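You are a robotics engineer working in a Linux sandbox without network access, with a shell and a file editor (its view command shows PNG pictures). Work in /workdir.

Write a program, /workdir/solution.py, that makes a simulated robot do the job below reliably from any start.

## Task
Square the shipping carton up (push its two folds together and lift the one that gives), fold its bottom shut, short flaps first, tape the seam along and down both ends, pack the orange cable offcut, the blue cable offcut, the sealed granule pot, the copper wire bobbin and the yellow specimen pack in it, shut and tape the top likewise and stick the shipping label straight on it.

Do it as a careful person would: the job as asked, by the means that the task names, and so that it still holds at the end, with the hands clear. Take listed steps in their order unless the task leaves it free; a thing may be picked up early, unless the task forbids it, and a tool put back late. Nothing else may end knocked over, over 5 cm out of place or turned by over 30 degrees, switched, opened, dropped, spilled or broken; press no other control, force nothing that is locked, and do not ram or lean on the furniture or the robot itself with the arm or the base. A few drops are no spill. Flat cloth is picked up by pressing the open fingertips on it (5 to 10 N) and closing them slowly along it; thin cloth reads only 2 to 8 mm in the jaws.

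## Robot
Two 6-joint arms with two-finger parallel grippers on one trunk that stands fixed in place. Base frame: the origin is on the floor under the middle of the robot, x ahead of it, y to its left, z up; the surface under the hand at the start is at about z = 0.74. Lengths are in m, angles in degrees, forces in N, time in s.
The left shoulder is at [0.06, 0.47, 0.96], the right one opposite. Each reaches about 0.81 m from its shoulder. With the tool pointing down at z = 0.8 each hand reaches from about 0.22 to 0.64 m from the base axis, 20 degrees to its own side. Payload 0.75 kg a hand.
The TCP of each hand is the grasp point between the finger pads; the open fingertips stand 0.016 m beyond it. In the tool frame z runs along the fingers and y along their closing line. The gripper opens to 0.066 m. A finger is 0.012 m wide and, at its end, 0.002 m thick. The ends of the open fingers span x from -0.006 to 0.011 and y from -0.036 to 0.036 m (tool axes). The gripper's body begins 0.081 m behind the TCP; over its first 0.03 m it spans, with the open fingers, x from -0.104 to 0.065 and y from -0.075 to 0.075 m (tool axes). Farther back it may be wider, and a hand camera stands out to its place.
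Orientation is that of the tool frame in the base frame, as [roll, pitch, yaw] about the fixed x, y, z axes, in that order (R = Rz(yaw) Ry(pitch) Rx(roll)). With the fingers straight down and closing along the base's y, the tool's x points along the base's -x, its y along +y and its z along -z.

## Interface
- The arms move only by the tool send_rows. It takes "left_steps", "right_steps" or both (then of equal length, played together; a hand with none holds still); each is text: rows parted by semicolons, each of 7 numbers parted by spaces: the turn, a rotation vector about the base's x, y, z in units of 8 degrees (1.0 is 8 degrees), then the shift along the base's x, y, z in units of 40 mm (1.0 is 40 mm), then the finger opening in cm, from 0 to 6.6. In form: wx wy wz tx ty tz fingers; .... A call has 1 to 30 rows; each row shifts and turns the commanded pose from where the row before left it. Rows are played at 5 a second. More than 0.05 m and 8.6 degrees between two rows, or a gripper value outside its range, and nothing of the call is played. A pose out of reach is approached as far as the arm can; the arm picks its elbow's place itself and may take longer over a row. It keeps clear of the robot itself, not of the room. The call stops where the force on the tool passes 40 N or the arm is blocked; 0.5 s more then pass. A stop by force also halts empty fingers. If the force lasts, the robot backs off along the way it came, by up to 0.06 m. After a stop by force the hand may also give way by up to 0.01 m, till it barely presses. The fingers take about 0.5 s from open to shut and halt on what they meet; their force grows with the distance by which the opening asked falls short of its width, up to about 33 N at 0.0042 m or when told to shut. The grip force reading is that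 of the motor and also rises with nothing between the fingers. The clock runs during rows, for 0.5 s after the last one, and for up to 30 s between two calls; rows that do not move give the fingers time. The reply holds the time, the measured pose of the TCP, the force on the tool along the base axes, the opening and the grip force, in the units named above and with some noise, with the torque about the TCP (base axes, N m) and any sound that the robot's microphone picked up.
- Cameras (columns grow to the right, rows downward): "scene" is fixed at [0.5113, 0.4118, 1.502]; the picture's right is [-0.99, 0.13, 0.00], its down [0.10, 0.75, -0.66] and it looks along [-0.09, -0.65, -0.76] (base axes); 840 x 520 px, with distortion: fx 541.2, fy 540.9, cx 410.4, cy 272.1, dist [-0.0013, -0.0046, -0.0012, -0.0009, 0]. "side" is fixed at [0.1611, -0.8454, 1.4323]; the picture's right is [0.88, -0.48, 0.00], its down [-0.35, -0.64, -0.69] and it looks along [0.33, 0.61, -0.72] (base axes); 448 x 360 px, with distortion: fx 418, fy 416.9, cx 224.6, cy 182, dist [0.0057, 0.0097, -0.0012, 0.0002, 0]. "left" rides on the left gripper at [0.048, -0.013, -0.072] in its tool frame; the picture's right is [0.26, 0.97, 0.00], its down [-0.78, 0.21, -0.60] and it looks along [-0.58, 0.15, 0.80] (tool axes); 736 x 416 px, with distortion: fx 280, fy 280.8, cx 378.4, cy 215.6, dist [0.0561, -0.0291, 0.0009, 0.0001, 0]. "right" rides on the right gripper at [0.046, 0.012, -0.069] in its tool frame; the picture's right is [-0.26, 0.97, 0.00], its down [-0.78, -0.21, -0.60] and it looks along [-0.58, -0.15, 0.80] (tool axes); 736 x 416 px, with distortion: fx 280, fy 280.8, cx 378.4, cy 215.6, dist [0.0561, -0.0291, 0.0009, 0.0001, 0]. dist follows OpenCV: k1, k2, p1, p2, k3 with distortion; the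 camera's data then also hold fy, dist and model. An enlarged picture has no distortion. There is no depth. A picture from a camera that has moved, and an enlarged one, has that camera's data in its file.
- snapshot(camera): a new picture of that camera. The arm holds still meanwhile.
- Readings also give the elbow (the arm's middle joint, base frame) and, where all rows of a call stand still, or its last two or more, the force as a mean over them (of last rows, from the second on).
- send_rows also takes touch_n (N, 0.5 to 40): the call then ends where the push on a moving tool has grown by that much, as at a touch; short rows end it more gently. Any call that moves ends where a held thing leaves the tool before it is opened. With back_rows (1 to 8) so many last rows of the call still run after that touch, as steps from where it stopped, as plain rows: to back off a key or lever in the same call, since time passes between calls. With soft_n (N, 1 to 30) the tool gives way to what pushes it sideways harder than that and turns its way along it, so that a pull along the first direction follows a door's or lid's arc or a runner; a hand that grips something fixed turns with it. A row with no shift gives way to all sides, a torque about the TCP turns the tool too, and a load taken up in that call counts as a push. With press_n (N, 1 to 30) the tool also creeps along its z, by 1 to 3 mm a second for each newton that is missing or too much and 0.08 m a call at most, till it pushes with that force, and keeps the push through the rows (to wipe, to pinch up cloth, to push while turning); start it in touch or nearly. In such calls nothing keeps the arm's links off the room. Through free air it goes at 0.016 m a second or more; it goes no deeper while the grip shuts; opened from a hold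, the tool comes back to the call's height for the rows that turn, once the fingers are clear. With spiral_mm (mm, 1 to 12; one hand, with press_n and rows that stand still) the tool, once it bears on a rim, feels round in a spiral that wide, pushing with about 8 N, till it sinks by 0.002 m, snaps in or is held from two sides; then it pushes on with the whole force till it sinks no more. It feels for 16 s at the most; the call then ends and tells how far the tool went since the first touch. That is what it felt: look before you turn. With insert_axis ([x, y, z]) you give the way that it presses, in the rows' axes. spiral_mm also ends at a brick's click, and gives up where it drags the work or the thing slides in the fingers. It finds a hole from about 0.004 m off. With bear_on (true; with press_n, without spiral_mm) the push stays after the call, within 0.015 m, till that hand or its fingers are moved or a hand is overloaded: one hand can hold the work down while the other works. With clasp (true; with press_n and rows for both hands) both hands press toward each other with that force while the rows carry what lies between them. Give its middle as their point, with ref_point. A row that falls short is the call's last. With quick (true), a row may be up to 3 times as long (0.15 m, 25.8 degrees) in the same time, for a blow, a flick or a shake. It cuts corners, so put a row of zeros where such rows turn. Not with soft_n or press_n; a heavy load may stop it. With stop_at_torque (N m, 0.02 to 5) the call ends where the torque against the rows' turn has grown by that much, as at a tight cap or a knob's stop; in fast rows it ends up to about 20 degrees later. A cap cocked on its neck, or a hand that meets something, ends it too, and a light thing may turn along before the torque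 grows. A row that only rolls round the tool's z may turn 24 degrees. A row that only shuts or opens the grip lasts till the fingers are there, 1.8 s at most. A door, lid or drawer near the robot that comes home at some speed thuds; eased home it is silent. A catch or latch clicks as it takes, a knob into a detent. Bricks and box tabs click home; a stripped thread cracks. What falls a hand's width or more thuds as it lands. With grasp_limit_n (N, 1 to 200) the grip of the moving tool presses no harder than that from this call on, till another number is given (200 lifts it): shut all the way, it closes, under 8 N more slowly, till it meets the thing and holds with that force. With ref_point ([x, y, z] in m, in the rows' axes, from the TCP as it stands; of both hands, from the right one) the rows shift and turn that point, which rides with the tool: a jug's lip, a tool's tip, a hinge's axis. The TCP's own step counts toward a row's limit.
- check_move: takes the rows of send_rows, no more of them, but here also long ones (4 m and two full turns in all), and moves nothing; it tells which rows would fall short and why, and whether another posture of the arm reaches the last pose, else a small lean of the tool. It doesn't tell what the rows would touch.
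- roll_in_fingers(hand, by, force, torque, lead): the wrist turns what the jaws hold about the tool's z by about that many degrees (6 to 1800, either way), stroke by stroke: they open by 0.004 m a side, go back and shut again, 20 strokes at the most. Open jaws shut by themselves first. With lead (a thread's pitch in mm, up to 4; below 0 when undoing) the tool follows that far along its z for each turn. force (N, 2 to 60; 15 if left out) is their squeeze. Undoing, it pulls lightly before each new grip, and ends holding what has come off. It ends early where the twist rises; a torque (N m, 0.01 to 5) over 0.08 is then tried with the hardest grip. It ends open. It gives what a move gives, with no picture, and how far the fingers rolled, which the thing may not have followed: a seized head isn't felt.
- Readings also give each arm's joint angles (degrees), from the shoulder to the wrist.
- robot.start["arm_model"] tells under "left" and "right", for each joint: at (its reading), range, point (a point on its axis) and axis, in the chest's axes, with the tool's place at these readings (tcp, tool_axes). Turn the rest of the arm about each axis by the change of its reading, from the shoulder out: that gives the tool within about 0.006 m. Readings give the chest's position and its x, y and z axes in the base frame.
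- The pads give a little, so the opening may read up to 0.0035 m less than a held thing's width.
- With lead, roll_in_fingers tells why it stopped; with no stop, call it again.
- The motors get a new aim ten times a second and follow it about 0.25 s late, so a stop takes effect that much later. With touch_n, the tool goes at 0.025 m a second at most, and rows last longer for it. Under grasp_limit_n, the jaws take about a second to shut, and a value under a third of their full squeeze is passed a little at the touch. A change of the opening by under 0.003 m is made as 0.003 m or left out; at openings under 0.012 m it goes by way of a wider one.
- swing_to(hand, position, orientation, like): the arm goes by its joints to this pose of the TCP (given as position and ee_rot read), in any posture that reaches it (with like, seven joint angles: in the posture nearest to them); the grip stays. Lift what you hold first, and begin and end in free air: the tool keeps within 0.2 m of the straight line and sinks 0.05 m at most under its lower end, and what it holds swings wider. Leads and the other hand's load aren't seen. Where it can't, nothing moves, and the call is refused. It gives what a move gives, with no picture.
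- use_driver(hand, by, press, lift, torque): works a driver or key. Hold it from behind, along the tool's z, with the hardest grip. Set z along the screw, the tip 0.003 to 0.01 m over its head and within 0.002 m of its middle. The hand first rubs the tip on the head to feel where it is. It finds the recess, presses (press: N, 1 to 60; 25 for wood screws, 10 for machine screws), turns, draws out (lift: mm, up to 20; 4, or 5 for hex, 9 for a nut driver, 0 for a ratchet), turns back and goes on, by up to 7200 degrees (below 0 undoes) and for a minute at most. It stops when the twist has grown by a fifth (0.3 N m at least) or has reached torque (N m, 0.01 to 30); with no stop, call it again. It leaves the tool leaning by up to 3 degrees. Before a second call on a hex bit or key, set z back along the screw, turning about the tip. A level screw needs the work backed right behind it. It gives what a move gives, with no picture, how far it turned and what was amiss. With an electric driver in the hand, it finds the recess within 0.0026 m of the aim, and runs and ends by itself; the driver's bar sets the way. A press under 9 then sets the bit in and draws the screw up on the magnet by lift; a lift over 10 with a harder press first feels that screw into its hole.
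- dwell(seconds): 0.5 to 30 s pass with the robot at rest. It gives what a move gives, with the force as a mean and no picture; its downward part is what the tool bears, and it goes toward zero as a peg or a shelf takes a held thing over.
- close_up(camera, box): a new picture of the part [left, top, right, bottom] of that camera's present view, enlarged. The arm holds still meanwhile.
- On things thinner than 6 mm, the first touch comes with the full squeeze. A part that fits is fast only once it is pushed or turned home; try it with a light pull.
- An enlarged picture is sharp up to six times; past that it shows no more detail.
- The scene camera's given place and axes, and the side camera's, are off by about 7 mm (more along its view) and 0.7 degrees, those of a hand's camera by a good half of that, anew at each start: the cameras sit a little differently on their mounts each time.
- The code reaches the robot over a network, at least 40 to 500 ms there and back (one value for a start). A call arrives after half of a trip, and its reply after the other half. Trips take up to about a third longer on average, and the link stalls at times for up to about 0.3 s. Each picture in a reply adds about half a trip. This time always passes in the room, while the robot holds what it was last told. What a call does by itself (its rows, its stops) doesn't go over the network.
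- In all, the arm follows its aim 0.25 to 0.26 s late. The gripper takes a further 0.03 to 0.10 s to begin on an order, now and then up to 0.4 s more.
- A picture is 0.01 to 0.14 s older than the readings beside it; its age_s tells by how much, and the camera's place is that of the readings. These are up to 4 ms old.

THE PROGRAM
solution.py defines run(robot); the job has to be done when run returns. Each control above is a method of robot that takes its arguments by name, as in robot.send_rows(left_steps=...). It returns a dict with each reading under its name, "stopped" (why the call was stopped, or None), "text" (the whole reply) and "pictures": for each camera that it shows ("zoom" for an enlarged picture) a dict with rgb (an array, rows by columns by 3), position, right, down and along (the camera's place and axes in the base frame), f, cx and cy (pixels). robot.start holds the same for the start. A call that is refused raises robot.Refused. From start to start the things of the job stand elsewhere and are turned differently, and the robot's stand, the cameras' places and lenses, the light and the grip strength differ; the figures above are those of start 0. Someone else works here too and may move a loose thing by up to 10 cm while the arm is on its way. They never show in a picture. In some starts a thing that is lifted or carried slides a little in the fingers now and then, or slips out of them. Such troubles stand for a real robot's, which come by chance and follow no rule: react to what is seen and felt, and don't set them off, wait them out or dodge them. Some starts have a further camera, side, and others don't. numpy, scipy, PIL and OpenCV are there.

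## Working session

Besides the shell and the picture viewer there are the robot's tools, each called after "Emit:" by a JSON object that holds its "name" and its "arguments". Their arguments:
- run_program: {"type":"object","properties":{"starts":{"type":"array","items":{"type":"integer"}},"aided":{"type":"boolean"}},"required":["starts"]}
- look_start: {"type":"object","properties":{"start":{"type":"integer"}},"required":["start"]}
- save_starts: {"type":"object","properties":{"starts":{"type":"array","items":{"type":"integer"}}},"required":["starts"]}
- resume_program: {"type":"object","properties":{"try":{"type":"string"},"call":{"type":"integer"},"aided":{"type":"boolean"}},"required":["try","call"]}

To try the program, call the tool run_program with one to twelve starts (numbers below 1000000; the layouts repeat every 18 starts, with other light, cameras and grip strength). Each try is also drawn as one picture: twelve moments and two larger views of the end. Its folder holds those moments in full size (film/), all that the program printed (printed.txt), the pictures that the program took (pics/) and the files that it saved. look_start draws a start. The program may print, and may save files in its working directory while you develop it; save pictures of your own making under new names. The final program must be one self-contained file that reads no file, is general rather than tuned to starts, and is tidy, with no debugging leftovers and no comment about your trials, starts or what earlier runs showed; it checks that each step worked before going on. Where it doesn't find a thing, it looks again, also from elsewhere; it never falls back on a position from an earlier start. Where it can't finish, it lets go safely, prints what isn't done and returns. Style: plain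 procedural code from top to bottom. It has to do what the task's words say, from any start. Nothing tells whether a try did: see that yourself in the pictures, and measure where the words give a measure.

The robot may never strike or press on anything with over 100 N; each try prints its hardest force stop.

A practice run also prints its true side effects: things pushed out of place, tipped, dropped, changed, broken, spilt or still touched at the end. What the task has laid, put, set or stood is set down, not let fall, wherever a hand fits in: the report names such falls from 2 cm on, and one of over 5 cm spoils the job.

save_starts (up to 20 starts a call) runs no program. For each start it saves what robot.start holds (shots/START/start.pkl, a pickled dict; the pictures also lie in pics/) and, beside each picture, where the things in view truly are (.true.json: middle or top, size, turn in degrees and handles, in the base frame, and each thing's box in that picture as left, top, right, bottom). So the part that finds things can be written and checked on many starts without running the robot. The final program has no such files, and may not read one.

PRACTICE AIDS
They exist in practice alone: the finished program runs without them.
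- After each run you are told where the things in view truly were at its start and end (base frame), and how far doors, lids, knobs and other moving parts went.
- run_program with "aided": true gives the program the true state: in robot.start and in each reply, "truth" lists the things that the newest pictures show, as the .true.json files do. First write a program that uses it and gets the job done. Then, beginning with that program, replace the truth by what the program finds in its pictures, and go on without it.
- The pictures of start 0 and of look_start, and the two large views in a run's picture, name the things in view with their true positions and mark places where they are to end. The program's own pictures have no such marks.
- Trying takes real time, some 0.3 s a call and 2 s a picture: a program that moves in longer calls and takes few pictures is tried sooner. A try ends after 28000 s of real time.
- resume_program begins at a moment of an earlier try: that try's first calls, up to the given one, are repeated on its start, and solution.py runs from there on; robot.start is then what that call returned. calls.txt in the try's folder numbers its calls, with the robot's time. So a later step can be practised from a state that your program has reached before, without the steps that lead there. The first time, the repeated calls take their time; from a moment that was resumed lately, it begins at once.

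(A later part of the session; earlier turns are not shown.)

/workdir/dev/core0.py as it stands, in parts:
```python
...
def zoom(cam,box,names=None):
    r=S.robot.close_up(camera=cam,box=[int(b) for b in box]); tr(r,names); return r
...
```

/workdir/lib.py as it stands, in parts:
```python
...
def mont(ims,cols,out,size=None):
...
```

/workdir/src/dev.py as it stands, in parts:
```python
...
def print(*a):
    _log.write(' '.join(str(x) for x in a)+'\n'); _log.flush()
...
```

```bash
cd /workdir; ls; cat src/a_motion.py
```

```text
__pycache__
b.sh
dev
lib.py
mk.py
pics
runs
shots
solution.py
src
start0
import re

import cv2
import numpy as np
from scipy.optimize import least_squares
from scipy.spatial.transform import Rotation

A = np.array
X, Y, Z = np.eye(3)
DOWN = np.diag([-1.0, 1.0, -1.0])
TABLE = 0.74
HANDS = ("left", "right")
SHOULDER = {"left": A([0.06, 0.47, 0.96]), "right": A([0.06, -0.47, 0.96])}
UPPER_ARM, UPPER_ARM_OFFSET, FOREARM, WRIST = 0.3058, 11.22, 0.300, 0.1997
STRETCH = 0.598
TIP = 0.016
OPEN = 0.066

S = {}  # the robot, its last reply, the commanded poses and openings, and what is known of the scene


class Failed(Exception):
    """A step could not be done."""


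# ---------------------------------------------------------------- geometry

def unit(v):
    return A(v, float) / np.linalg.norm(v)


def rot(axis, deg):
    return Rotation.from_rotvec(unit(axis) * np.radians(deg)).as_matrix()


def heading(deg):
    return rot(Z, deg)[:, 0]


def azimuth(v):
    return np.degrees(np.arctan2(v[1], v[0]))


def wrap(deg, period=360):
    return (deg + period / 2) % period - period / 2


def sin(deg):
    return np.sin(np.radians(deg))


def cos(deg):
    return np.cos(np.radians(deg))


def at_height(p, z):
    return A([p[0], p[1], z])


def turn_between(R1, R2):
    return np.degrees(Rotation.from_matrix(R2 @ R1.T).as_rotvec())


def tool(az, tilt=0, roll=0):
    """Fingers down, swung by tilt toward the azimuth az, then rolled about themselves."""
    return rot(Z, az) @ rot(Y, -tilt) @ DOWN @ rot(Z, roll)


def tip_at(p, R, gap=None):
    """The waypoint that puts the middle of the fingertips at p."""
    return A(p, float) - TIP * R[:, 2], R, gap


def joints_for(hand, p, R):
    """The six joint angles for a TCP pose, and the distance from shoulder to wrist."""
    d = A(p) - WRIST * R[:, 2] - SHOULDER[hand]
    span = np.linalg.norm(d)
    s = min(span, UPPER_ARM + FOREARM - 1e-6)
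    rise = np.degrees(np.arctan2(d[2], np.hypot(d[0], d[1])))
    up = rise + np.degrees(np.arccos(np.clip((UPPER_ARM ** 2 + s * s - FOREARM ** 2) / (2 * UPPER_ARM * s), -1, 1)))
    pitch = -np.degrees(np.arctan2(s * sin(rise) - UPPER_ARM * sin(up), s * cos(rise) - UPPER_ARM * cos(up)))
    q1, q2 = azimuth(d), 90 - up - UPPER_ARM_OFFSET
    wrist = (rot(Z, q1) @ rot(Y, pitch)).T @ R @ tool(0, 90).T
    return A([q1, q2, pitch - q2 + 90, *Rotation.from_matrix(wrist).as_euler("XYX", degrees=True)]), span


def pose_for(hand, q):
    """The TCP pose at six joint angles."""
    fore = rot(Z, q[0]) @ rot(Y, q[1] + q[2] - 90)
    R = fore @ Rotation.from_euler("XYX", q[3:], degrees=True).as_matrix() @ tool(0, 90)
    upper = rot(Z, q[0]) @ rot(Y, q[1] + UPPER_ARM_OFFSET) @ Z
    return SHOULDER[hand] + UPPER_ARM * upper + FOREARM * fore[:, 0] + WRIST * R[:, 2], R


def reaches(hand, p, R, spare=0.0):
    q, span = joints_for(hand, p, R)
    return span <= STRETCH - spare and q[1] <= 68 and abs(q[3]) <= 170 and 6 <= q[4] <= 123 and abs(q[5]) <= 170


# ---------------------------------------------------------------- motion

def pose(hand):
    """The measured TCP pose."""
    reply = S["reply"]
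    return A(reply[hand + "_position"]), Rotation.from_euler("xyz", reply[hand + "_ee_rot"], degrees=True).as_matrix()


def fingertips(hand):
    p, R = pose(hand)
    return p + TIP * R[:, 2]


def opening(hand):
    return S["reply"][hand + "_finger_gap"]


def shifted(hand, d, R=None, gap=None):
    """The waypoint that lies d from the commanded pose."""
    return S["aim"][hand][0] + A(d, float), R, gap


def rows_for(ways, step, turn, hold):
    """Rows for waypoints (position, orientation, opening; None keeps one), and the pose after each row."""
    now = {h: (*S["aim"][h], S["gap"][h]) for h in ways}
    rows, after = {h: [] for h in ways}, {h: [] for h in ways}
    for i in range(max(map(len, ways.values()))):
        goal = {}
        for h, way in ways.items():
            point = [*way[min(i, len(way) - 1)], None, None]
            goal[h] = [now[h][k] if point[k] is None else point[k] for k in range(3)]
        moves = {h: (turn_between(now[h][1], goal[h][1]), A(goal[h][0]) - now[h][0]) for h in ways}
        n = max(1, *(int(np.ceil(max(np.linalg.norm(w) / turn, np.linalg.norm(d) / step) - 1e-6)) for w, d in moves.values()))
        for h, (w, d) in moves.items():
            for k in range(1, n + 1):
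                rows[h].append([*(w / n / 8), *(d / n / 0.04), min(6.6, goal[h][2] * 100)])
                after[h].append((now[h][0] + d * k / n, Rotation.from_rotvec(np.radians(w * k / n)).as_matrix() @ now[h][1]))
            now[h] = (A(goal[h][0], float), goal[h][1], goal[h][2])
    for h in ways:
        rows[h] += [[0] * 6 + rows[h][-1][6:]] * hold
        after[h] += after[h][-1:] * hold
    return rows, after


def go(step=0.04, turn=8, hold=0, left=None, right=None, **options):
    """Play waypoints for one hand or both. Gives None, or why the move ended early."""
    ways = {h: way for h, way in zip(HANDS, (left, right)) if way}
    rows, after = rows_for(ways, step, turn, hold)
    count = len(next(iter(rows.values())))
    for first in range(0, count, 30):
        last = min(count, first + 30) - 1
        text = {h + "_steps": ";".join(" ".join("%.5f" % v for v in row) for row in rows[h][first:last + 1]) for h in ways}
        reply = S["reply"] = S["robot"].send_rows(**text, **options)
        short = re.search(r"(left|right) hand out of reach[^\n]*", reply["text"])
        why = reply["stopped"] or (short and short.group(0))
        row = why and re.search(r"row (\d+)", why)
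        if row:
            last = min(last, first + int(row.group(1)) - 1)
        for h in ways:
            p, R = after[h][last]
            way = A(rows[h][last][3:6])
            if why and "row's line" in why:
                p = p + unit(way) * ((pose(h)[0] - p) @ unit(way)) if way.any() else p
            elif reply["stopped"] or (short and short.group(1) == h):
                p, R = pose(h)
            S["aim"][h], S["gap"][h] = (p, R), rows[h][last][6] / 100
        if why:
            return why
    return None


def move(hand, *way, **options):
    return go(**{hand: list(way)}, **options)


def grip(hand, gap, hold=3, **options):
    return move(hand, (None, None, gap), hold=hold, **options)


def touch(hand, d, force=5, step=0.004):
    """Move by d until the fingers meet something; true if they did."""
    return move(hand, shifted(hand, d), step=step, touch_n=force) is not None


def settle(hand, p, R=None, within=0.002, tries=3, axes=(1, 1, 1)):
    """Correct the command until the measured pose is at p (and R): the joints are soft and have friction."""
    for _ in range(tries):
        at, facing = pose(hand)
        miss = (A(p) - at) * axes
        twist = np.zeros(3) if R is None else turn_between(facing, R)
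        if np.linalg.norm(miss) < within and np.linalg.norm(twist) < 1.5:
            return
        aimed = Rotation.from_rotvec(np.radians(twist * 0.8)).as_matrix() @ S["aim"][hand][1]
        if move(hand, shifted(hand, np.clip(miss, -0.02, 0.02), aimed), step=0.006):
            return


def arc_to(hand, p, R, gap=None):
    """Waypoints through free air: the wrist joints turn evenly while the TCP goes in a straight line."""
    p0, R0 = S["aim"][hand]
    q0, q1 = joints_for(hand, p0, R0)[0], joints_for(hand, p, R)[0]
    way = []
    for k in np.linspace(0, 1, int(max(np.abs(q1 - q0).max() / 7, np.linalg.norm(p - p0) / 0.04)) + 2)[1:]:
        by_joints, facing = pose_for(hand, q0 + (q1 - q0) * k)
        straight = p0 + (A(p) - p0) * k
        way.append((straight if joints_for(hand, straight, facing)[1] < STRETCH else by_joints, facing, gap))
    return way


def fly(left=None, right=None, **options):
    """Take one hand or both through free air to a waypoint."""
    return go(**{h: arc_to(h, *point) for h, point in zip(HANDS, (left, right)) if point}, **options)


def begin(robot):
    S.update(robot=robot, reply=robot.start)
    S["aim"] = {h: pose(h) for h in HANDS}
    S["gap"] = {h: opening(h) for h in HANDS}
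```

```bash
cd /workdir; cat src/dev.py; cat b.sh; cat mk.py; for f in fl0 w0 gun1 e22 e24; do echo "#### $f"; cat dev/$f.py; done
```

```text
# ================================================================ DEV ONLY
import glob, pickle, copy, time, traceback
np.set_printoptions(precision=4, suppress=True, linewidth=200)
_log=open('log.txt','w'); _hist={}
def print(*a):
    _log.write(' '.join(str(x) for x in a)+'\n'); _log.flush()
def _key(): r=S['reply']; return (r['time_s'],tuple(r['left_position']),tuple(r['right_position']))
class _R:
    def __init__(s,r): s._r=r; s.start=r.start; s.Refused=r.Refused
    def __getattr__(s,n):
        f=getattr(s._r,n)
        def g(**k):
            r=f(**k); m=re.search(r'heard: .*',r.get('text',''))
            if m: print('    ~',m.group(0)[7:90])
            return r
        return g
def init(robot):
    begin(_R(robot))
    if robot.start['time_s']>0:
        best=(9,None,None); k=_key()
        for f in sorted(glob.glob('/workdir/runs/*/state2.pkl')):
            for kk,v in pickle.load(open(f,'rb')).items():
                d=abs(kk[0]-k[0])*0.001+np.abs(A(kk[1])-k[1]).max()+np.abs(A(kk[2])-k[2]).max()
                if d<=best[0]: best=(d,f,v)
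        S.update(best[2]); print('resumed',best[1][14:-11],'%.4f'%best[0],S.get('stage'))
def mark(tag=''):
    S['reply']=S['robot'].dwell(seconds=0.5); S['stage']=tag
    _hist[_key()]=copy.deepcopy({k:v for k,v in S.items() if k not in('robot','reply')}); pickle.dump(_hist,open('state2.pkl','wb')); print('MARK',tag,'t=',S['reply']['time_s'])
def f3(v,k=1000): return ' '.join('%d'%round(x*k) for x in v)
def show(tag,hs=HANDS,q=False):
    r=S['reply']
    for h in ([hs] if isinstance(hs,str) else hs):
        p,R=pose(h); e=turn_between(S['aim'][h][1],R)
        print(f"[{r['time_s']}] {tag} {h[0]} tip({f3(fingertips(h))}) e({f3(p-S['aim'][h][0])}) eR({f3(e,1)}) F({f3(r[h+'_contact_force'],1)}) gap{r[h+'_finger_gap']*1000:.1f}"+(f" q({f3(np.delete(r[h+'_joint angles'],2),1)})" if q else ''))
_go=go
def go(**kw):
    why=_go(**kw)
    if why and 'changed by as much' not in why: print('  STOP',why.replace('the force on the tool','F')[:150])
    return why
def truth(name):
    for t in S['reply'].get('truth',[]):
        if t['name']==name: return t
def snap(cam='scene'):
    S['reply']={**S['reply'],**S['robot'].snapshot(camera=cam)}; return S['reply']['pictures'][cam]
def carton(tag=''):
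    o={}
    for t in S['reply'].get('truth',[]):
        n=t['name'].replace('shipping carton','').strip()
        if 'carton' in t['name'] and 'now' in t:
            k=''.join(w[0] for w in n.split()); v=t['now']
            if k=='bw': v=180-v
            if k[1]=='w': k='W'
            o[k[:2]]='%s=%.0f'%(k[:2],v)
        elif t['name']=='shipping carton': o['A']="C(%s) yaw%d tilt%d"%(f3(t['centre']),t['yaw'],t['tilt'])
    print('   T',tag,' '.join(o[k] for k in sorted(o,key=lambda k:k[::-1]) if not o[k].endswith(('=0','=-0'))))
def wall():
    for t in S['reply'].get('truth',[]):
        if t['name'].endswith(('left wall','right wall')): return t['now']
        if t['name'].endswith('back wall'): return 180-t['now']
def cframe():
    if truth('shipping carton') is None: snap('scene')
    if truth('shipping carton') is None: snap('side')
    t=truth('shipping carton'); c=A(t['centre']); c[2]=TABLE; a=t['yaw']; return c,a,heading(a),heading(a+90)
def zoomat(cam,P,half):
    if cam in HANDS or 'cam'+cam not in S: S['cam'+cam]={k:A(v) for k,v in snap(cam).items() if k!='rgb'}
    p=S['cam'+cam]; d=A(P)-p['position']; z=d@p['along']; c=A([p['f']*(d@p['right'])/z+p['cx'],p['f']*(d@p['down'])/z+p['cy']]); r=half*p['f']/np.linalg.norm(d)
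    S['reply']={**S['reply'],**S['robot'].close_up(camera=cam,box=[int(b) for b in(max(0,c[0]-r*1.6),max(0,c[1]-r),c[0]+r*1.6,c[1]+r)])}
def chk(h,w,tag=''):
    q,D=joints_for(h,w[0],w[1]); print('  ik',tag,h[0],'D=%.3f'%D,f3(q,1),'' if reaches(h,w[0],w[1]) else 'NO')
#!/bin/bash
# build an experiment: b.sh files...
cd /workdir; cat src/a_motion.py src/dev.py "$@" > solution.py; python3 -m py_compile solution.py
import sys
from lib import *
d=sorted(glob.glob('runs/*'),key=lambda s:int(s.split('/')[1].split('_')[0]))[-1]
a=sys.argv[1:]
if a and a[0].startswith('r'): d=glob.glob('runs/%03d_*'%int(a[0][1:]))[0]; a=a[1:]
cols=int(a[0]) if a else 3; w=int(a[1]) if len(a)>1 else 520
fs=[f for f in sorted(glob.glob(d+'/pics/*.png'),key=lambda s:int(os.path.basename(s).split('_')[0])) if not os.path.basename(f).startswith('000')]
if os.environ.get('K'): fs=[f for f in fs if any(k in os.path.basename(f) for k in os.environ['K'].split(','))]
if len(a)>2: fs=eval('[fs[i] for i in %s]'%a[2]) if ':' not in a[2] else eval('fs[%s]'%a[2])
ims=[]
for f in fs:
    i=cv2.imread(f); cv2.putText(i,os.path.basename(f)[:-4],(5,25),0,0.9,(0,255,0),2); ims.append(i)
mont(ims,cols,'/tmp/a.png',(w,int(w*0.62))) if ims else 0; print(d,len(fs))

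import re
if os.path.exists(d+"/log.txt") and not os.environ.get("Q"):
    calls={l.split()[1]:l.split()[0] for l in open(d+'/calls.txt') if len(l.split())>3 and l.split()[3]=='dwell'}
    for l in open(d+"/log.txt"):
        l=l.rstrip()
        if l.startswith('MARK'): l+=' call '+str(calls.get(l.split()[-1]))
        print(l)

#### fl0
def sframe():
    """standing carton: centre of the walls, yaw of e"""
    for cam in(None,'side','scene','right','left'):
        if cam: snap(cam)
        t=truth('shipping carton'); l=truth('shipping carton left wall'); r=truth('shipping carton right wall'); b=truth('shipping carton back wall')
        if l and r: return (A(l['centre'])+r['centre'])/2,azimuth(A(r['centre'])-l['centre'])
        if t and b: return (A(t['centre'])+b['centre'])/2,t['yaw']
def flap_path(hinge,inward,a0,a1,r,R,off=0.004,gap=None):
    return [tip_at(hinge+r*(Z*cos(t)+inward*sin(t))+off*(Z*sin(t)-inward*cos(t)),R,gap) for t in np.linspace(a0,a1,int(abs(a1-a0)/5)+2)]
#### w0
def box():
    c,a=sframe(); a=wrap(a+50,180)-50; return at_height(c,0),a
def two_flaps(c,out,reach,z,tools,a0,a1,r):
    return {h:[tip_at(c+Z*z+out*s*reach+r*(Z*cos(t)-out*s*sin(t))+0.004*(Z*sin(t)+out*s*cos(t)),tools(h,t),0) for t in np.linspace(a0,a1,int(abs(a1-a0)/5)+2)] for h,s in(('right',1),('left',-1))}
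def fold_pair(c,out,reach,z,tools,angles,hold,r=0.062):
    p=two_flaps(c,out,reach,z,tools,angles[0],angles[0]+5,r)
    for h in HANDS: chk(h,p[h][0]); chk(h,two_flaps(c,out,reach,z,tools,85,angles[-1],r)[h][-1])
    fly(**{h:(p[h][0][0]+Z*0.05,*p[h][0][1:]) for h in HANDS}); go(**{h:p[h][:1] for h in HANDS},step=0.02)
    for h in HANDS: settle(h,p[h][0][0])
    for a0,a1 in zip(angles,angles[1:]):
        why=go(**two_flaps(c,out,reach,z,tools,a0,a1,r)); show(a1); carton()
        if why: break
    S['reply']=S['robot'].dwell(seconds=hold); carton('held')
    go(**two_flaps(c,out,reach,z,tools,a1,60 if a1>120 else 25,r)); go(**{h:[shifted(h,Z*0.07+out*s*0.04)] for h,s in(('right',1),('left',-1))}); carton('off')
#### gun1
ROLLER=A([0.235,-0.0335,0])
def gunrel(quiet=False):
    for cam in('side','right','scene'):
        if truth('red tape gun') is None: snap(cam)
    t=truth('red tape gun'); p,R=pose('right'); R=R@rot(Z,180)
    h=R.T@(A(t['handles'][0])-p); d=R.T@(A(t['centre'])-A(t['handles'][0]))
    a=np.degrees(np.arctan2(d[2],-d[0])); s=np.degrees(np.arcsin(d[1]/np.linalg.norm(d)))-10.3
    G=rot(Y,a)@DOWN@rot(Z,s)
    if not quiet: print('   G a=%.1f side=%.1f h'%(a,s),f3(h))
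    return rot(Z,180)@h,rot(Z,180)@G
def gunpose(P,trav,phi):
    h,G=S['gun']
    u=-Z*cos(phi)+trav*sin(phi); v=-trav*cos(phi)-Z*sin(phi)
    R=np.stack([u,v,np.cross(u,v)],1)@G.T
    return (A(P)-R@(h+G@ROLLER),R)
def pickgun(hc,yaw,a=25,du=0.052):
    u=heading(yaw); R=tool(yaw,a,180); g=hc+u*du-Z*0.008; chk('right',(g,R))
    fly(right=(g-R[:,2]*0.08,R,0.05)); snap('right'); move('right',(g+Z*0.012,R),step=0.01); settle('right',g+Z*0.012); touch('right',-Z*0.04); show('table','right'); move('right',shifted('right',Z*0.012),step=0.004)
    grip('right',0,hold=4)
    move('right',shifted('right',Z*0.10,tool(yaw,35,180)),step=0.005,turn=1); move('right',shifted('right',Z*0.1),step=0.01,hold=2); show('up','right')
def where(top=0.929):
    h,G=gunrel(True); p,R=pose('right'); r=p+R@(h+G@ROLLER); c,a=box(); d=r-at_height(c,top); u=R@G[:,0]; w=R@G[:,2]
    print('      roller s=%.0f n=%.0f h=%.0f phi=%.0f lean=%.0f skew=%.0f a=%.0f | box'%(d@heading(a)*1e3,d@heading(a+90)*1e3,d[2]*1e3,np.degrees(np.arctan2(-u@heading(a),-u[2])),np.degrees(np.arcsin(w[2])),np.degrees(np.arcsin(w@heading(a))),np.degrees(np.arctan2(G[2,0],G[0,0]))),f3(c[:2]),'%.0f'%a,'| e',f3((p-S['aim']['right'][0])@rot(Z,a)),'F',f3(A(S['reply']['right_contact_force'])@rot(Z,a),1),'M',f3(A(S['reply']['right_moment'])@rot(Z,a),100),'gap %.1f'%(opening('right')*1e3))
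#### e22
def run(robot):
    init(robot); snap('side')
    c,a=box(); print(c,a)
    fold_pair(c,heading(a),0.12,0.923,lambda h,t:tool(a,np.interp(t,(100,145),(36,18))) if h=='left' else tool(a+180,np.interp(t,(90,140),(18,12))),(40,135,155),8); mark('shorts')
    c,a=box(); print(c,a)
    go(left=[shifted('left',Z*0.04+Y*0.06)],right=[shifted('right',Z*0.04-Y*0.06)])
    fold_pair(c,heading(a-90),0.0865,0.927,lambda h,t:tool(-85,48) if h=='left' else tool(80,40),(-25,30,60,105),5,0.066); mark('longs')
    fly(right=(A([0.38,-0.66,0.97]),tool(0),0.066)); snap('right'); t=truth('red tape gun')
    pickgun(A(t['handles'][0]),t['yaw']); S['gun']=gunrel()
    c,a=box(); top=at_height(c,0.929); e=heading(a)
    RL=tool(a,48); w=tip_at(top-e*0.06+Z*0.08,RL,OPEN); chk('left',w); fly(left=w); settle('left',w[0]); snap('left')
    move('left',tip_at(top-e*0.06-Z*0.028,RL),step=0.005,hold=1); show('hold','left'); carton(); snap('side'); snap('left'); mark('holding')
#### e24
def run(robot):
    init(robot); snap('side')
    fly(right=(A([0.38,-0.66,0.97]),tool(0),0.066)); snap('right'); t=truth('red tape gun')
    pickgun(A(t['handles'][0]),t['yaw']); S['gun']=gunrel()
    c,a=box(); top=at_height(c,0.929); e=heading(a); n=heading(a+90); tr=-e; P=lambda s,h:top+e*s+Z*h
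    RL=tool(a,48); w=tip_at(top-e*0.07+Z*0.08,RL,OPEN); fly(left=w); settle('left',w[0])
    move('left',tip_at(top-e*0.07-Z*0.032,RL),step=0.005,hold=1); show('hold','left'); carton()
    c,a=box(); top=at_height(c,0.929); e=heading(a); n=heading(a+90); tr=-e; mark('holding')
    F=max([f for f in range(20,61,5) if joints_for('right',*gunpose(P(0.16,0.02),tr,f))[1]<0.585] or [0]); print('phi',F)
    if F<35: return
    def roll(tag,s,h,phi,step=0.004,pic=None,**k):
        w=gunpose(P(s,h)+S.get('off',0),tr,phi); why=move('right',w,step=step,turn=2,hold=1,**k); print(tag); where()
        if pic: zoomat(pic,P(0.11,-0.02),0.08)
    w=gunpose(P(0.165,0.0),tr,F); chk('right',w); move('right',shifted('right',Z*0.1),step=0.02); fly(right=w,step=0.02,turn=4); S['gun']=gunrel(); snap('left')
    w=gunpose(P(0.16,-0.05),tr,F); move('right',w,step=0.01); settle('right',w[0]); S['off']=S['aim']['right'][0]-w[0]; print(f3(S['off'])); where(); mark('outside')
    roll('wall',0.115,-0.05,F); roll('wall2',0.105,-0.05,F+3); roll('up',0.105,-0.025,F+3); roll('up2',0.105,-0.005,F+3); snap('scene')
    roll('edge',0.115,0.005,F-10); roll('corner',0.105,-0.015,30); roll('top',0.04,-0.020,0,pic='side'); snap('left'); mark('top')
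```

View /workdir/start0/pics/000_scene.png

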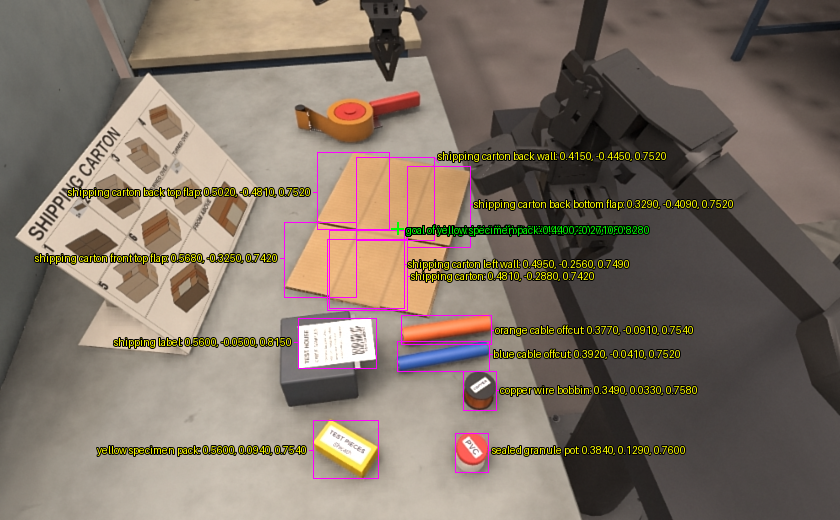

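```bash
cd /workdir; cat lib.py; for f in e11 e12 e14 e15 e18; do echo "#### $f"; cat dev/$f.py; done; ls runs | tail -8; ls runs/034*/ runs/034*/pics
```

```text
import numpy as np, cv2, json, glob, os
def loadpic(path):
    d=json.load(open(path.replace('.png','.json')))
    d={k:(np.array(v) if isinstance(v,list) else v) for k,v in d.items()}
    d['rgb']=cv2.imread(path)[:,:,::-1].copy()
    return d
def project(p,P):
    P=np.asarray(P,float); d=P-p['position']
    z=d@p['along']; x=d@p['right']/z; y=d@p['down']/z
    if 'dist' in p:
        k1,k2,p1,p2,k3=p['dist']; r2=x*x+y*y; s=1+k1*r2+k2*r2*r2+k3*r2**3
        x,y=x*s+2*p1*x*y+p2*(r2+2*x*x), y*s+p1*(r2+2*y*y)+2*p2*x*y
    return np.stack([p['f']*x+p['cx'],p.get('fy',p['f'])*y+p['cy']],-1)
def ray(p,uv):
    uv=np.asarray(uv,float)
    K=np.array([[p['f'],0,p['cx']],[0,p.get('fy',p['f']),p['cy']],[0,0,1]])
    n=cv2.undistortPointsIter(uv.reshape(-1,1,2),K,np.array(p.get('dist',np.zeros(5)),float),None,None,(3,30,1e-9)).reshape(uv.shape)
    return n[...,:1]*p['right']+n[...,1:]*p['down']+p['along']
def onz(p,uv,z):
    r=ray(p,uv); return p['position']+r*((z-p['position'][2])/r[...,2:])
def planeview(p,o,ex,ey,w,h,res):
    gx,gy=np.meshgrid(np.arange(int(w/res))*res,np.arange(int(h/res))*res)
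    P=np.array(o)+gx[...,None]*np.array(ex)+gy[...,None]*np.array(ey)
    uv=project(p,P).astype(np.float32)
    return cv2.remap(p['rgb'],uv[...,0],uv[...,1],cv2.INTER_CUBIC)
def mont(ims,cols,out,size=None):
    ims=[cv2.imread(i) if isinstance(i,str) else i for i in ims]
    if size is None: size=(max(i.shape[1] for i in ims),max(i.shape[0] for i in ims))
    res=[]
    for i in ims:
        s=min(size[0]/i.shape[1],size[1]/i.shape[0]); i=cv2.resize(i,None,fx=s,fy=s,interpolation=cv2.INTER_AREA if s<1 else cv2.INTER_CUBIC)
        c=np.zeros((size[1],size[0],3),np.uint8); c[:i.shape[0],:i.shape[1]]=i[:size[1],:size[0]]; res.append(c)
    while len(res)%cols: res.append(np.zeros_like(res[0]))
    cv2.imwrite(out,np.vstack([np.hstack(res[r:r+cols]) for r in range(0,len(res),cols)]))
#### e11
def knife(p,az,tilt,g,roll=90):
    R=tool(az,tilt,roll); up=R[:,1]*np.sign(R[2,1])
    return (A(p)-0.016*R[:,2]-up*(g/2+0.001),R,g)
def movecable(name,to):
    t=[t for t in S['robot'].start['truth'] if t['name']==name][0]; c=A(t['centre']); y=wrap(t['yaw'],180); R=rot(heading(y),-18)@tool(y)
    fly(left=(c+Z*0.07-R[:,2]*0.05,R,0.045)); move('left',(at_height(c,0.755),),step=0.01); grip('left',0)
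    move('left',shifted('left',Z*0.07+Y*0.03)); fly(left=(at_height(to,0.85),tool(0),0)); move('left',(at_height(to,0.758),),step=0.01); grip('left',0.05); move('left',shifted('left',Z*0.12))
def run(robot):
    init(robot)
    movecable('blue cable offcut',(0.36,0.33)); movecable('orange cable offcut',(0.36,0.27))
    snap(); c,a,e,u=cframe()
    m=c+e*0.085; m2=A([0.37,-0.165,0.74])+e*0.085
    fly(right=tip_at(m+Z*0.1,tool(a+90),0.066)); move('right',tip_at(m+Z*0.025,tool(a+90))); touch('right',-Z*0.04); move('right',shifted('right',-Z*0.006),step=0.005)
    move('right',shifted('right',m2-m),step=0.01,hold=1); move('right',shifted('right',Z*0.1)); carton(); mark('dragged')
    c,a,e,u=cframe()
    pl=c-e*0.132; pr=c+e*0.305
    fly(left=knife(pl+Z*0.1,a,40,0.0,90),right=knife(pr+Z*0.1,a+180,35,0.013))
    go(left=[knife(pl+Z*0.015,a,40,0.0,90)],right=[knife(pr+Z*0.022,a+180,35,0.013)])
    for h in HANDS: touch(h,-Z*0.04)
    show('down',q=True); mark('down')
    go(left=[shifted('left',e*0.014-Z*0.01)],right=[shifted('right',-e*0.02)],step=0.004); show('push'); print(wall())
    for k in range(6):
        why=move('right',shifted('right',-e*0.005+Z*0.002),step=0.002); show('push','right'); carton()
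        if why or wall()>6: break
    show('end','left'); snap('left'); snap('right'); snap('side'); mark('gave')
#### e12
def run(robot):
    init(robot); snap('side')
    c,a,e,u=cframe()
    go(left=[shifted('left',e*0.016-Z*0.01)],right=[shifted('right',-e*0.028)],step=0.004); show('push'); carton()
    p0=pose('right')[0]
    def arc(W,push=0.012):
        k=min(W,90)
        return (p0+0.17*(e*(cos(W)-cos(2))+Z*(sin(W)-sin(2)))-push*(e*cos(k)+Z*sin(k)),)
    W0=2
    for W in(8,20,40,60,80,95,110,122):
        move('right',*[arc(w) for w in np.linspace(W0,W,int((W-W0)/1.5)+1)[1:]]); W0=W; show('arc%d'%W,'right'); carton()
        if W==80: move('left',shifted('left',-e*0.06+Z*0.02),shifted('left',-e*0.15+Z*0.08),step=0.02); carton('left off'); mark('at80')
    snap('side'); snap('scene')
    move('right',*[arc(w,0.008) for w in np.linspace(W0,95,15)[1:]]); show('back','right'); carton()
    move('right',shifted('right',Z*0.04+e*0.02),step=0.004); carton('off'); mark('squared'); S['reply']=robot.dwell(seconds=10); carton('10s'); snap('side')
#### e14
def run(robot):
    init(robot); snap('side')
    c,a,e,u=cframe(); RL=tool(a,40,-90); RR=tool(a+180,40,90)
    move('left',shifted('left',-e*0.05+Z*0.06)); fly(left=tip_at(c-e*0.22+Z*0.1,RL,0))
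    for Wm,hold,Wr in((92,0,65),(92,25,70),(130,0,80),(130,25,85)):
        c,a,e,u=cframe(); W0=wall(); H=c+e*0.121+Z*0.003; print('==',Wm,hold,Wr)
        def arc(W,push=0.010):
            k=min(W,90); corner=H+0.171*(e*cos(W)+Z*sin(W))
            return tip_at(corner+RR[:,2]*0.009-push*(e*cos(k)+Z*sin(k)),RR,0.024)
        w=arc(W0,0)
        go(left=[tip_at(c-e*0.15+Z*0.03,RL),tip_at(c-e*0.135-Z*0.005,RL)],right=[(w[0]-RR[:,2]*0.06,RR,0.024)],step=0.02); settle('right',w[0]-RR[:,2]*0.03)
        go(left=[tip_at(c-e*0.120-Z*0.008,RL)],right=[w],step=0.006)
        path=lambda a0,a1,p=0.010:[arc(w,p) for w in np.linspace(a0,a1,int(abs(a1-a0)/2)+2)[1:]]
        move('right',*path(W0,82)); carton('82')
        if Wm>100: move('left',tip_at(c-e*0.17+Z*0.03,RL),tip_at(c-e*0.26+Z*0.08,RL),step=0.02); carton('left off')
        move('right',*path(82,Wm)); show('top','right'); carton('max')
        if hold: S['reply']=robot.dwell(seconds=hold); carton('held')
        move('right',*path(Wm,Wr,0.006)); carton('back')
        move('right',shifted('right',(e*cos(Wr)+Z*sin(Wr))*0.04),step=0.002); carton('off')
        go(left=[tip_at(c-e*0.22+Z*0.1,RL)],right=[shifted('right',e*0.08+Z*0.03)]); carton('clear')
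    mark('end'); snap('side')
#### e15
def both(mid,az,half,spin,gap=OPEN,tilt=90):
    e=heading(az)
    return dict(left=[tip_at(mid-e*half,tool(az,tilt,-90-spin),gap)],right=[tip_at(mid+e*half,tool(az+180,tilt,90+spin),gap)])
def run(robot):
    init(robot); snap('side')
    c,a,e,u=cframe(); mid=c+Z*0.12
    b=both(mid+Z*0.03,a,0.17,0); fly(left=b['left'][0],right=b['right'][0])
    b=both(mid,a,0.15,0); go(**b)
    for h in HANDS: settle(h,*b[h][0][:2])
    show('ready',q=True); mark('ready')
    go(**both(mid,a,0.112,0),step=0.004,hold=2); show('clasp'); carton()
    mid=mid+Z*0.085
    go(**both(mid,a,0.112,0),step=0.008); show('lift'); carton()
    for sp in(45,90):
        go(**both(mid,a,0.112,sp),turn=4); show('spin'); carton()
    snap('side')
    mid=A([0.39,-0.19,mid[2]])
    go(**both(mid,-90,0.112,90),step=0.008,turn=2); show('over'); carton()
    mid[2]=TABLE+0.128
    go(**both(mid,-90,0.112,90),step=0.005,hold=2); show('down'); carton()
    go(**both(mid,-90,0.17,90),step=0.005); carton('free'); mark('standing'); snap('side'); snap('left'); snap('scene')
    for t in S['reply']['truth']:
        if 'carton' in t['name']: print({k:v for k,v in t.items() if k in('name','centre','top','size','yaw','tilt','foot_top_z')})
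#### e18
def run(robot):
    init(robot); snap('side')
    c,a=sframe(); u=heading(a+90); g=c+u*0.087+Z*0.105; R=tool(a+180)
    fly(left=(A([0.3,0.2,1.05]),tool(-45,30)),right=(g+Z*0.07,R,0.04)); move('right',(g,),step=0.01); settle('right',g); grip('right',0); carton()
    move('right',shifted('right',Z*0.045),step=0.005,hold=2)
    c2=A([0.41,-0.17,c[2]])
    way=[(c+(c2-c)*k+heading(a+90+(-180-a)*k)*0.087+Z*0.15,tool(a+180+(-180-a)*k)) for k in np.linspace(0,1,25)[1:]]
    move('right',*way); move('right',shifted('right',-Z*0.045),step=0.005,hold=2); grip('right',0.04); move('right',shifted('right',Z*0.07)); carton('free'); snap('side'); mark('yawed')
    c,a=sframe(); u=heading(a+90); print(c,a)
    def path(a0,a1,r=0.062):
        return {h:flap_path(c+u*0.0865*s+Z*0.051,-u*s,a0,a1,r,tool(a+180+90*s,45),gap=0) for h,s in(('right',1),('left',-1))}
    p=path(-25,-20); move('right',shifted('right',u*0.08)); fly(**{h:p[h][0] for h in HANDS})
    for h in HANDS: settle(h,p[h][0][0])
    a0=-25
    for a1 in(30,60,90,105):
        go(**path(a0,a1)); a0=a1; show(a1); carton()
    S['reply']=robot.dwell(seconds=8); carton('held'); snap('side')
    go(**path(105,20)); carton('back'); go(**{h:[shifted(h,Z*0.04+u*s*0.1)] for h,s in(('right',1),('left',-1))}); carton('off'); snap('side')
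    mark('longs')
    fly(right=(A([0.38,-0.66,0.97]),tool(0),0.066)); snap('right'); t=truth('red tape gun'); print(t)
    pickgun(A(t['handles'][0]),t['yaw']); S['gun']=gunrel(); carton(); mark('gun')
027_start14
028_start14
029_start14
030_start14
031_start14
032_start14
033_start14
034_start14
runs/034_start14/:
calls.txt
film
film.png
log.txt
pics
printed.txt
solution.py
state2.pkl

runs/034_start14/pics:
240_side.json
240_side.png
242_right.json
242_right.png
245_right.json
245_right.png
```

```bash
cd /workdir; python3 -c "
from lib import *
import glob
fs=sorted(glob.glob('runs/03[0-3]*/pics/*zoom.png'))
print(fs)
mont(['runs/034_start14/pics/242_right.png','runs/034_start14/pics/245_right.png']+fs[-2:],2,'/tmp/a.png',(700,420))
"; cat runs/033*/log.txt | cut -c1-220; python3 -c "
import json
t=json.load(open('shots/14/pics/000_scene.true.json'))
for x in t['things']:
    if 'gun' in x['name'] or 'label' in x['name'] or 'tape' in x['name']: print(x)
print([k for k in t])
"
```

```text
['runs/032_start14/pics/275_zoom.png', 'runs/032_start14/pics/277_zoom.png', 'runs/032_start14/pics/280_zoom.png', 'runs/032_start14/pics/283_zoom.png', 'runs/033_start14/pics/274_zoom.png']
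resumed 030_start14 0.0002 longs
  ik  r D=0.331 -38 26 125 58 22 79 
[473.1] table r tip(410 -655 743) e(-1 1 0) eR(1 1 0) F(-3 1 5) gap49.6
[483.9] up r tip(411 -655 940) e(-1 1 -16) eR(2 3 1) F(0 0 -9) gap21.8
   G a=53.9 side=0.3 h 8 -4 -29
[496.2] hold l tip(345 -107 935) e(7 -9 38) eR(-1 -2 -1) F(0 -5 19) gap65.9
   T  C(332 -211 876) yaw-37 tilt90 W=88 bb=90 fb=90 lb=91 rb=93 lt=4
  ik  r D=0.687 -5 64 11 66 111 -16 NO
  STOP right hand out of reach, approached as far as the arm can: row 22 (row 22: the arm is stretched; short by 0.007 m and 3.0 degrees)
   G a=55.9 side=3.7 h 1 -3 -25
  STOP right hand out of reach, approached as far as the arm can: row 1 (row 1: the arm is stretched; short by 0.009 m and 2.0 degrees)
  STOP right hand out of reach, approached as far as the arm can: row 2 (row 2: the arm is stretched; short by 0.007 m and 0.0 degrees)
-50 -57 67
      roller s=143 n=-19 h=34 phi=64 lean=19 skew=-19 a=53 | box 386 -144 -37 | e 0 0 0 F -3 -1 -2 M 2 -47 -15 gap 21.8
MARK outside t= 512.7
wall
      roller s=100 n=-80 h=11 phi=62 lean=2 skew=2 a=54 | box 386 -144 -37 | e 0 0 -16 F 7 3 -2 M 5 66 17 gap 22.0
wall2
      roller s=101 n=-85 h=14 phi=63 lean=3 skew=6 a=52 | box 380 -142 -40 | e 4 -2 -12 F -3 -5 -5 M 3 -7 17 gap 21.8
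  STOP right hand out of reach, approached as far as the arm can: row 7 (row 7: the arm is stretched; short by 0.005 m and 0.0 degrees)
up
      roller s=107 n=-78 h=37 phi=59 lean=2 skew=6 a=52 | box 380 -142 -40 | e 0 0 0 F -4 -2 -3 M 11 -41 -21 gap 21.8
  STOP right hand out of reach, approached as far as the arm can: row 3 (row 3: the arm is stretched; short by 0.005 m and 0.0 degrees)
up2
      roller s=108 n=-78 h=36 phi=60 lean=3 skew=6 a=52 | box 380 -142 -40 | e 0 0 0 F 3 1 -7 M 12 -20 10 gap 21.8
  STOP right hand out of reach, approached as far as the arm can: row 6 (row 6: the arm is stretched; short by 0.005 m and 1.0 degrees)
edge
      roller s=105 n=-79 h=53 phi=59 lean=2 skew=7 a=51 | box 380 -142 -40 | e 0 0 0 F -2 -2 -2 M 10 -41 -20 gap 21.8
corner
      roller s=106 n=-82 h=40 phi=32 lean=5 skew=6 a=52 | box 380 -142 -40 | e 5 5 -18 F 13 9 2 M 9 -3 15 gap 21.8
top
      roller s=40 n=-81 h=44 phi=1 lean=6 skew=4 a=53 | box 380 -142 -40 | e 2 10 -10 F 5 8 3 M -12 22 10 gap 21.8
MARK top t= 540.9
{'name': 'shipping label', 'centre': [0.56, 0.0, 0.815], 'size': [0.076, 0.114, 0.0], 'yaw': -90.0, 'tilt': 0, 'foot_top_z': [0.814, 0.816], 'box': [389, 185, 432, 217]}
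['time_s', 'things']
```

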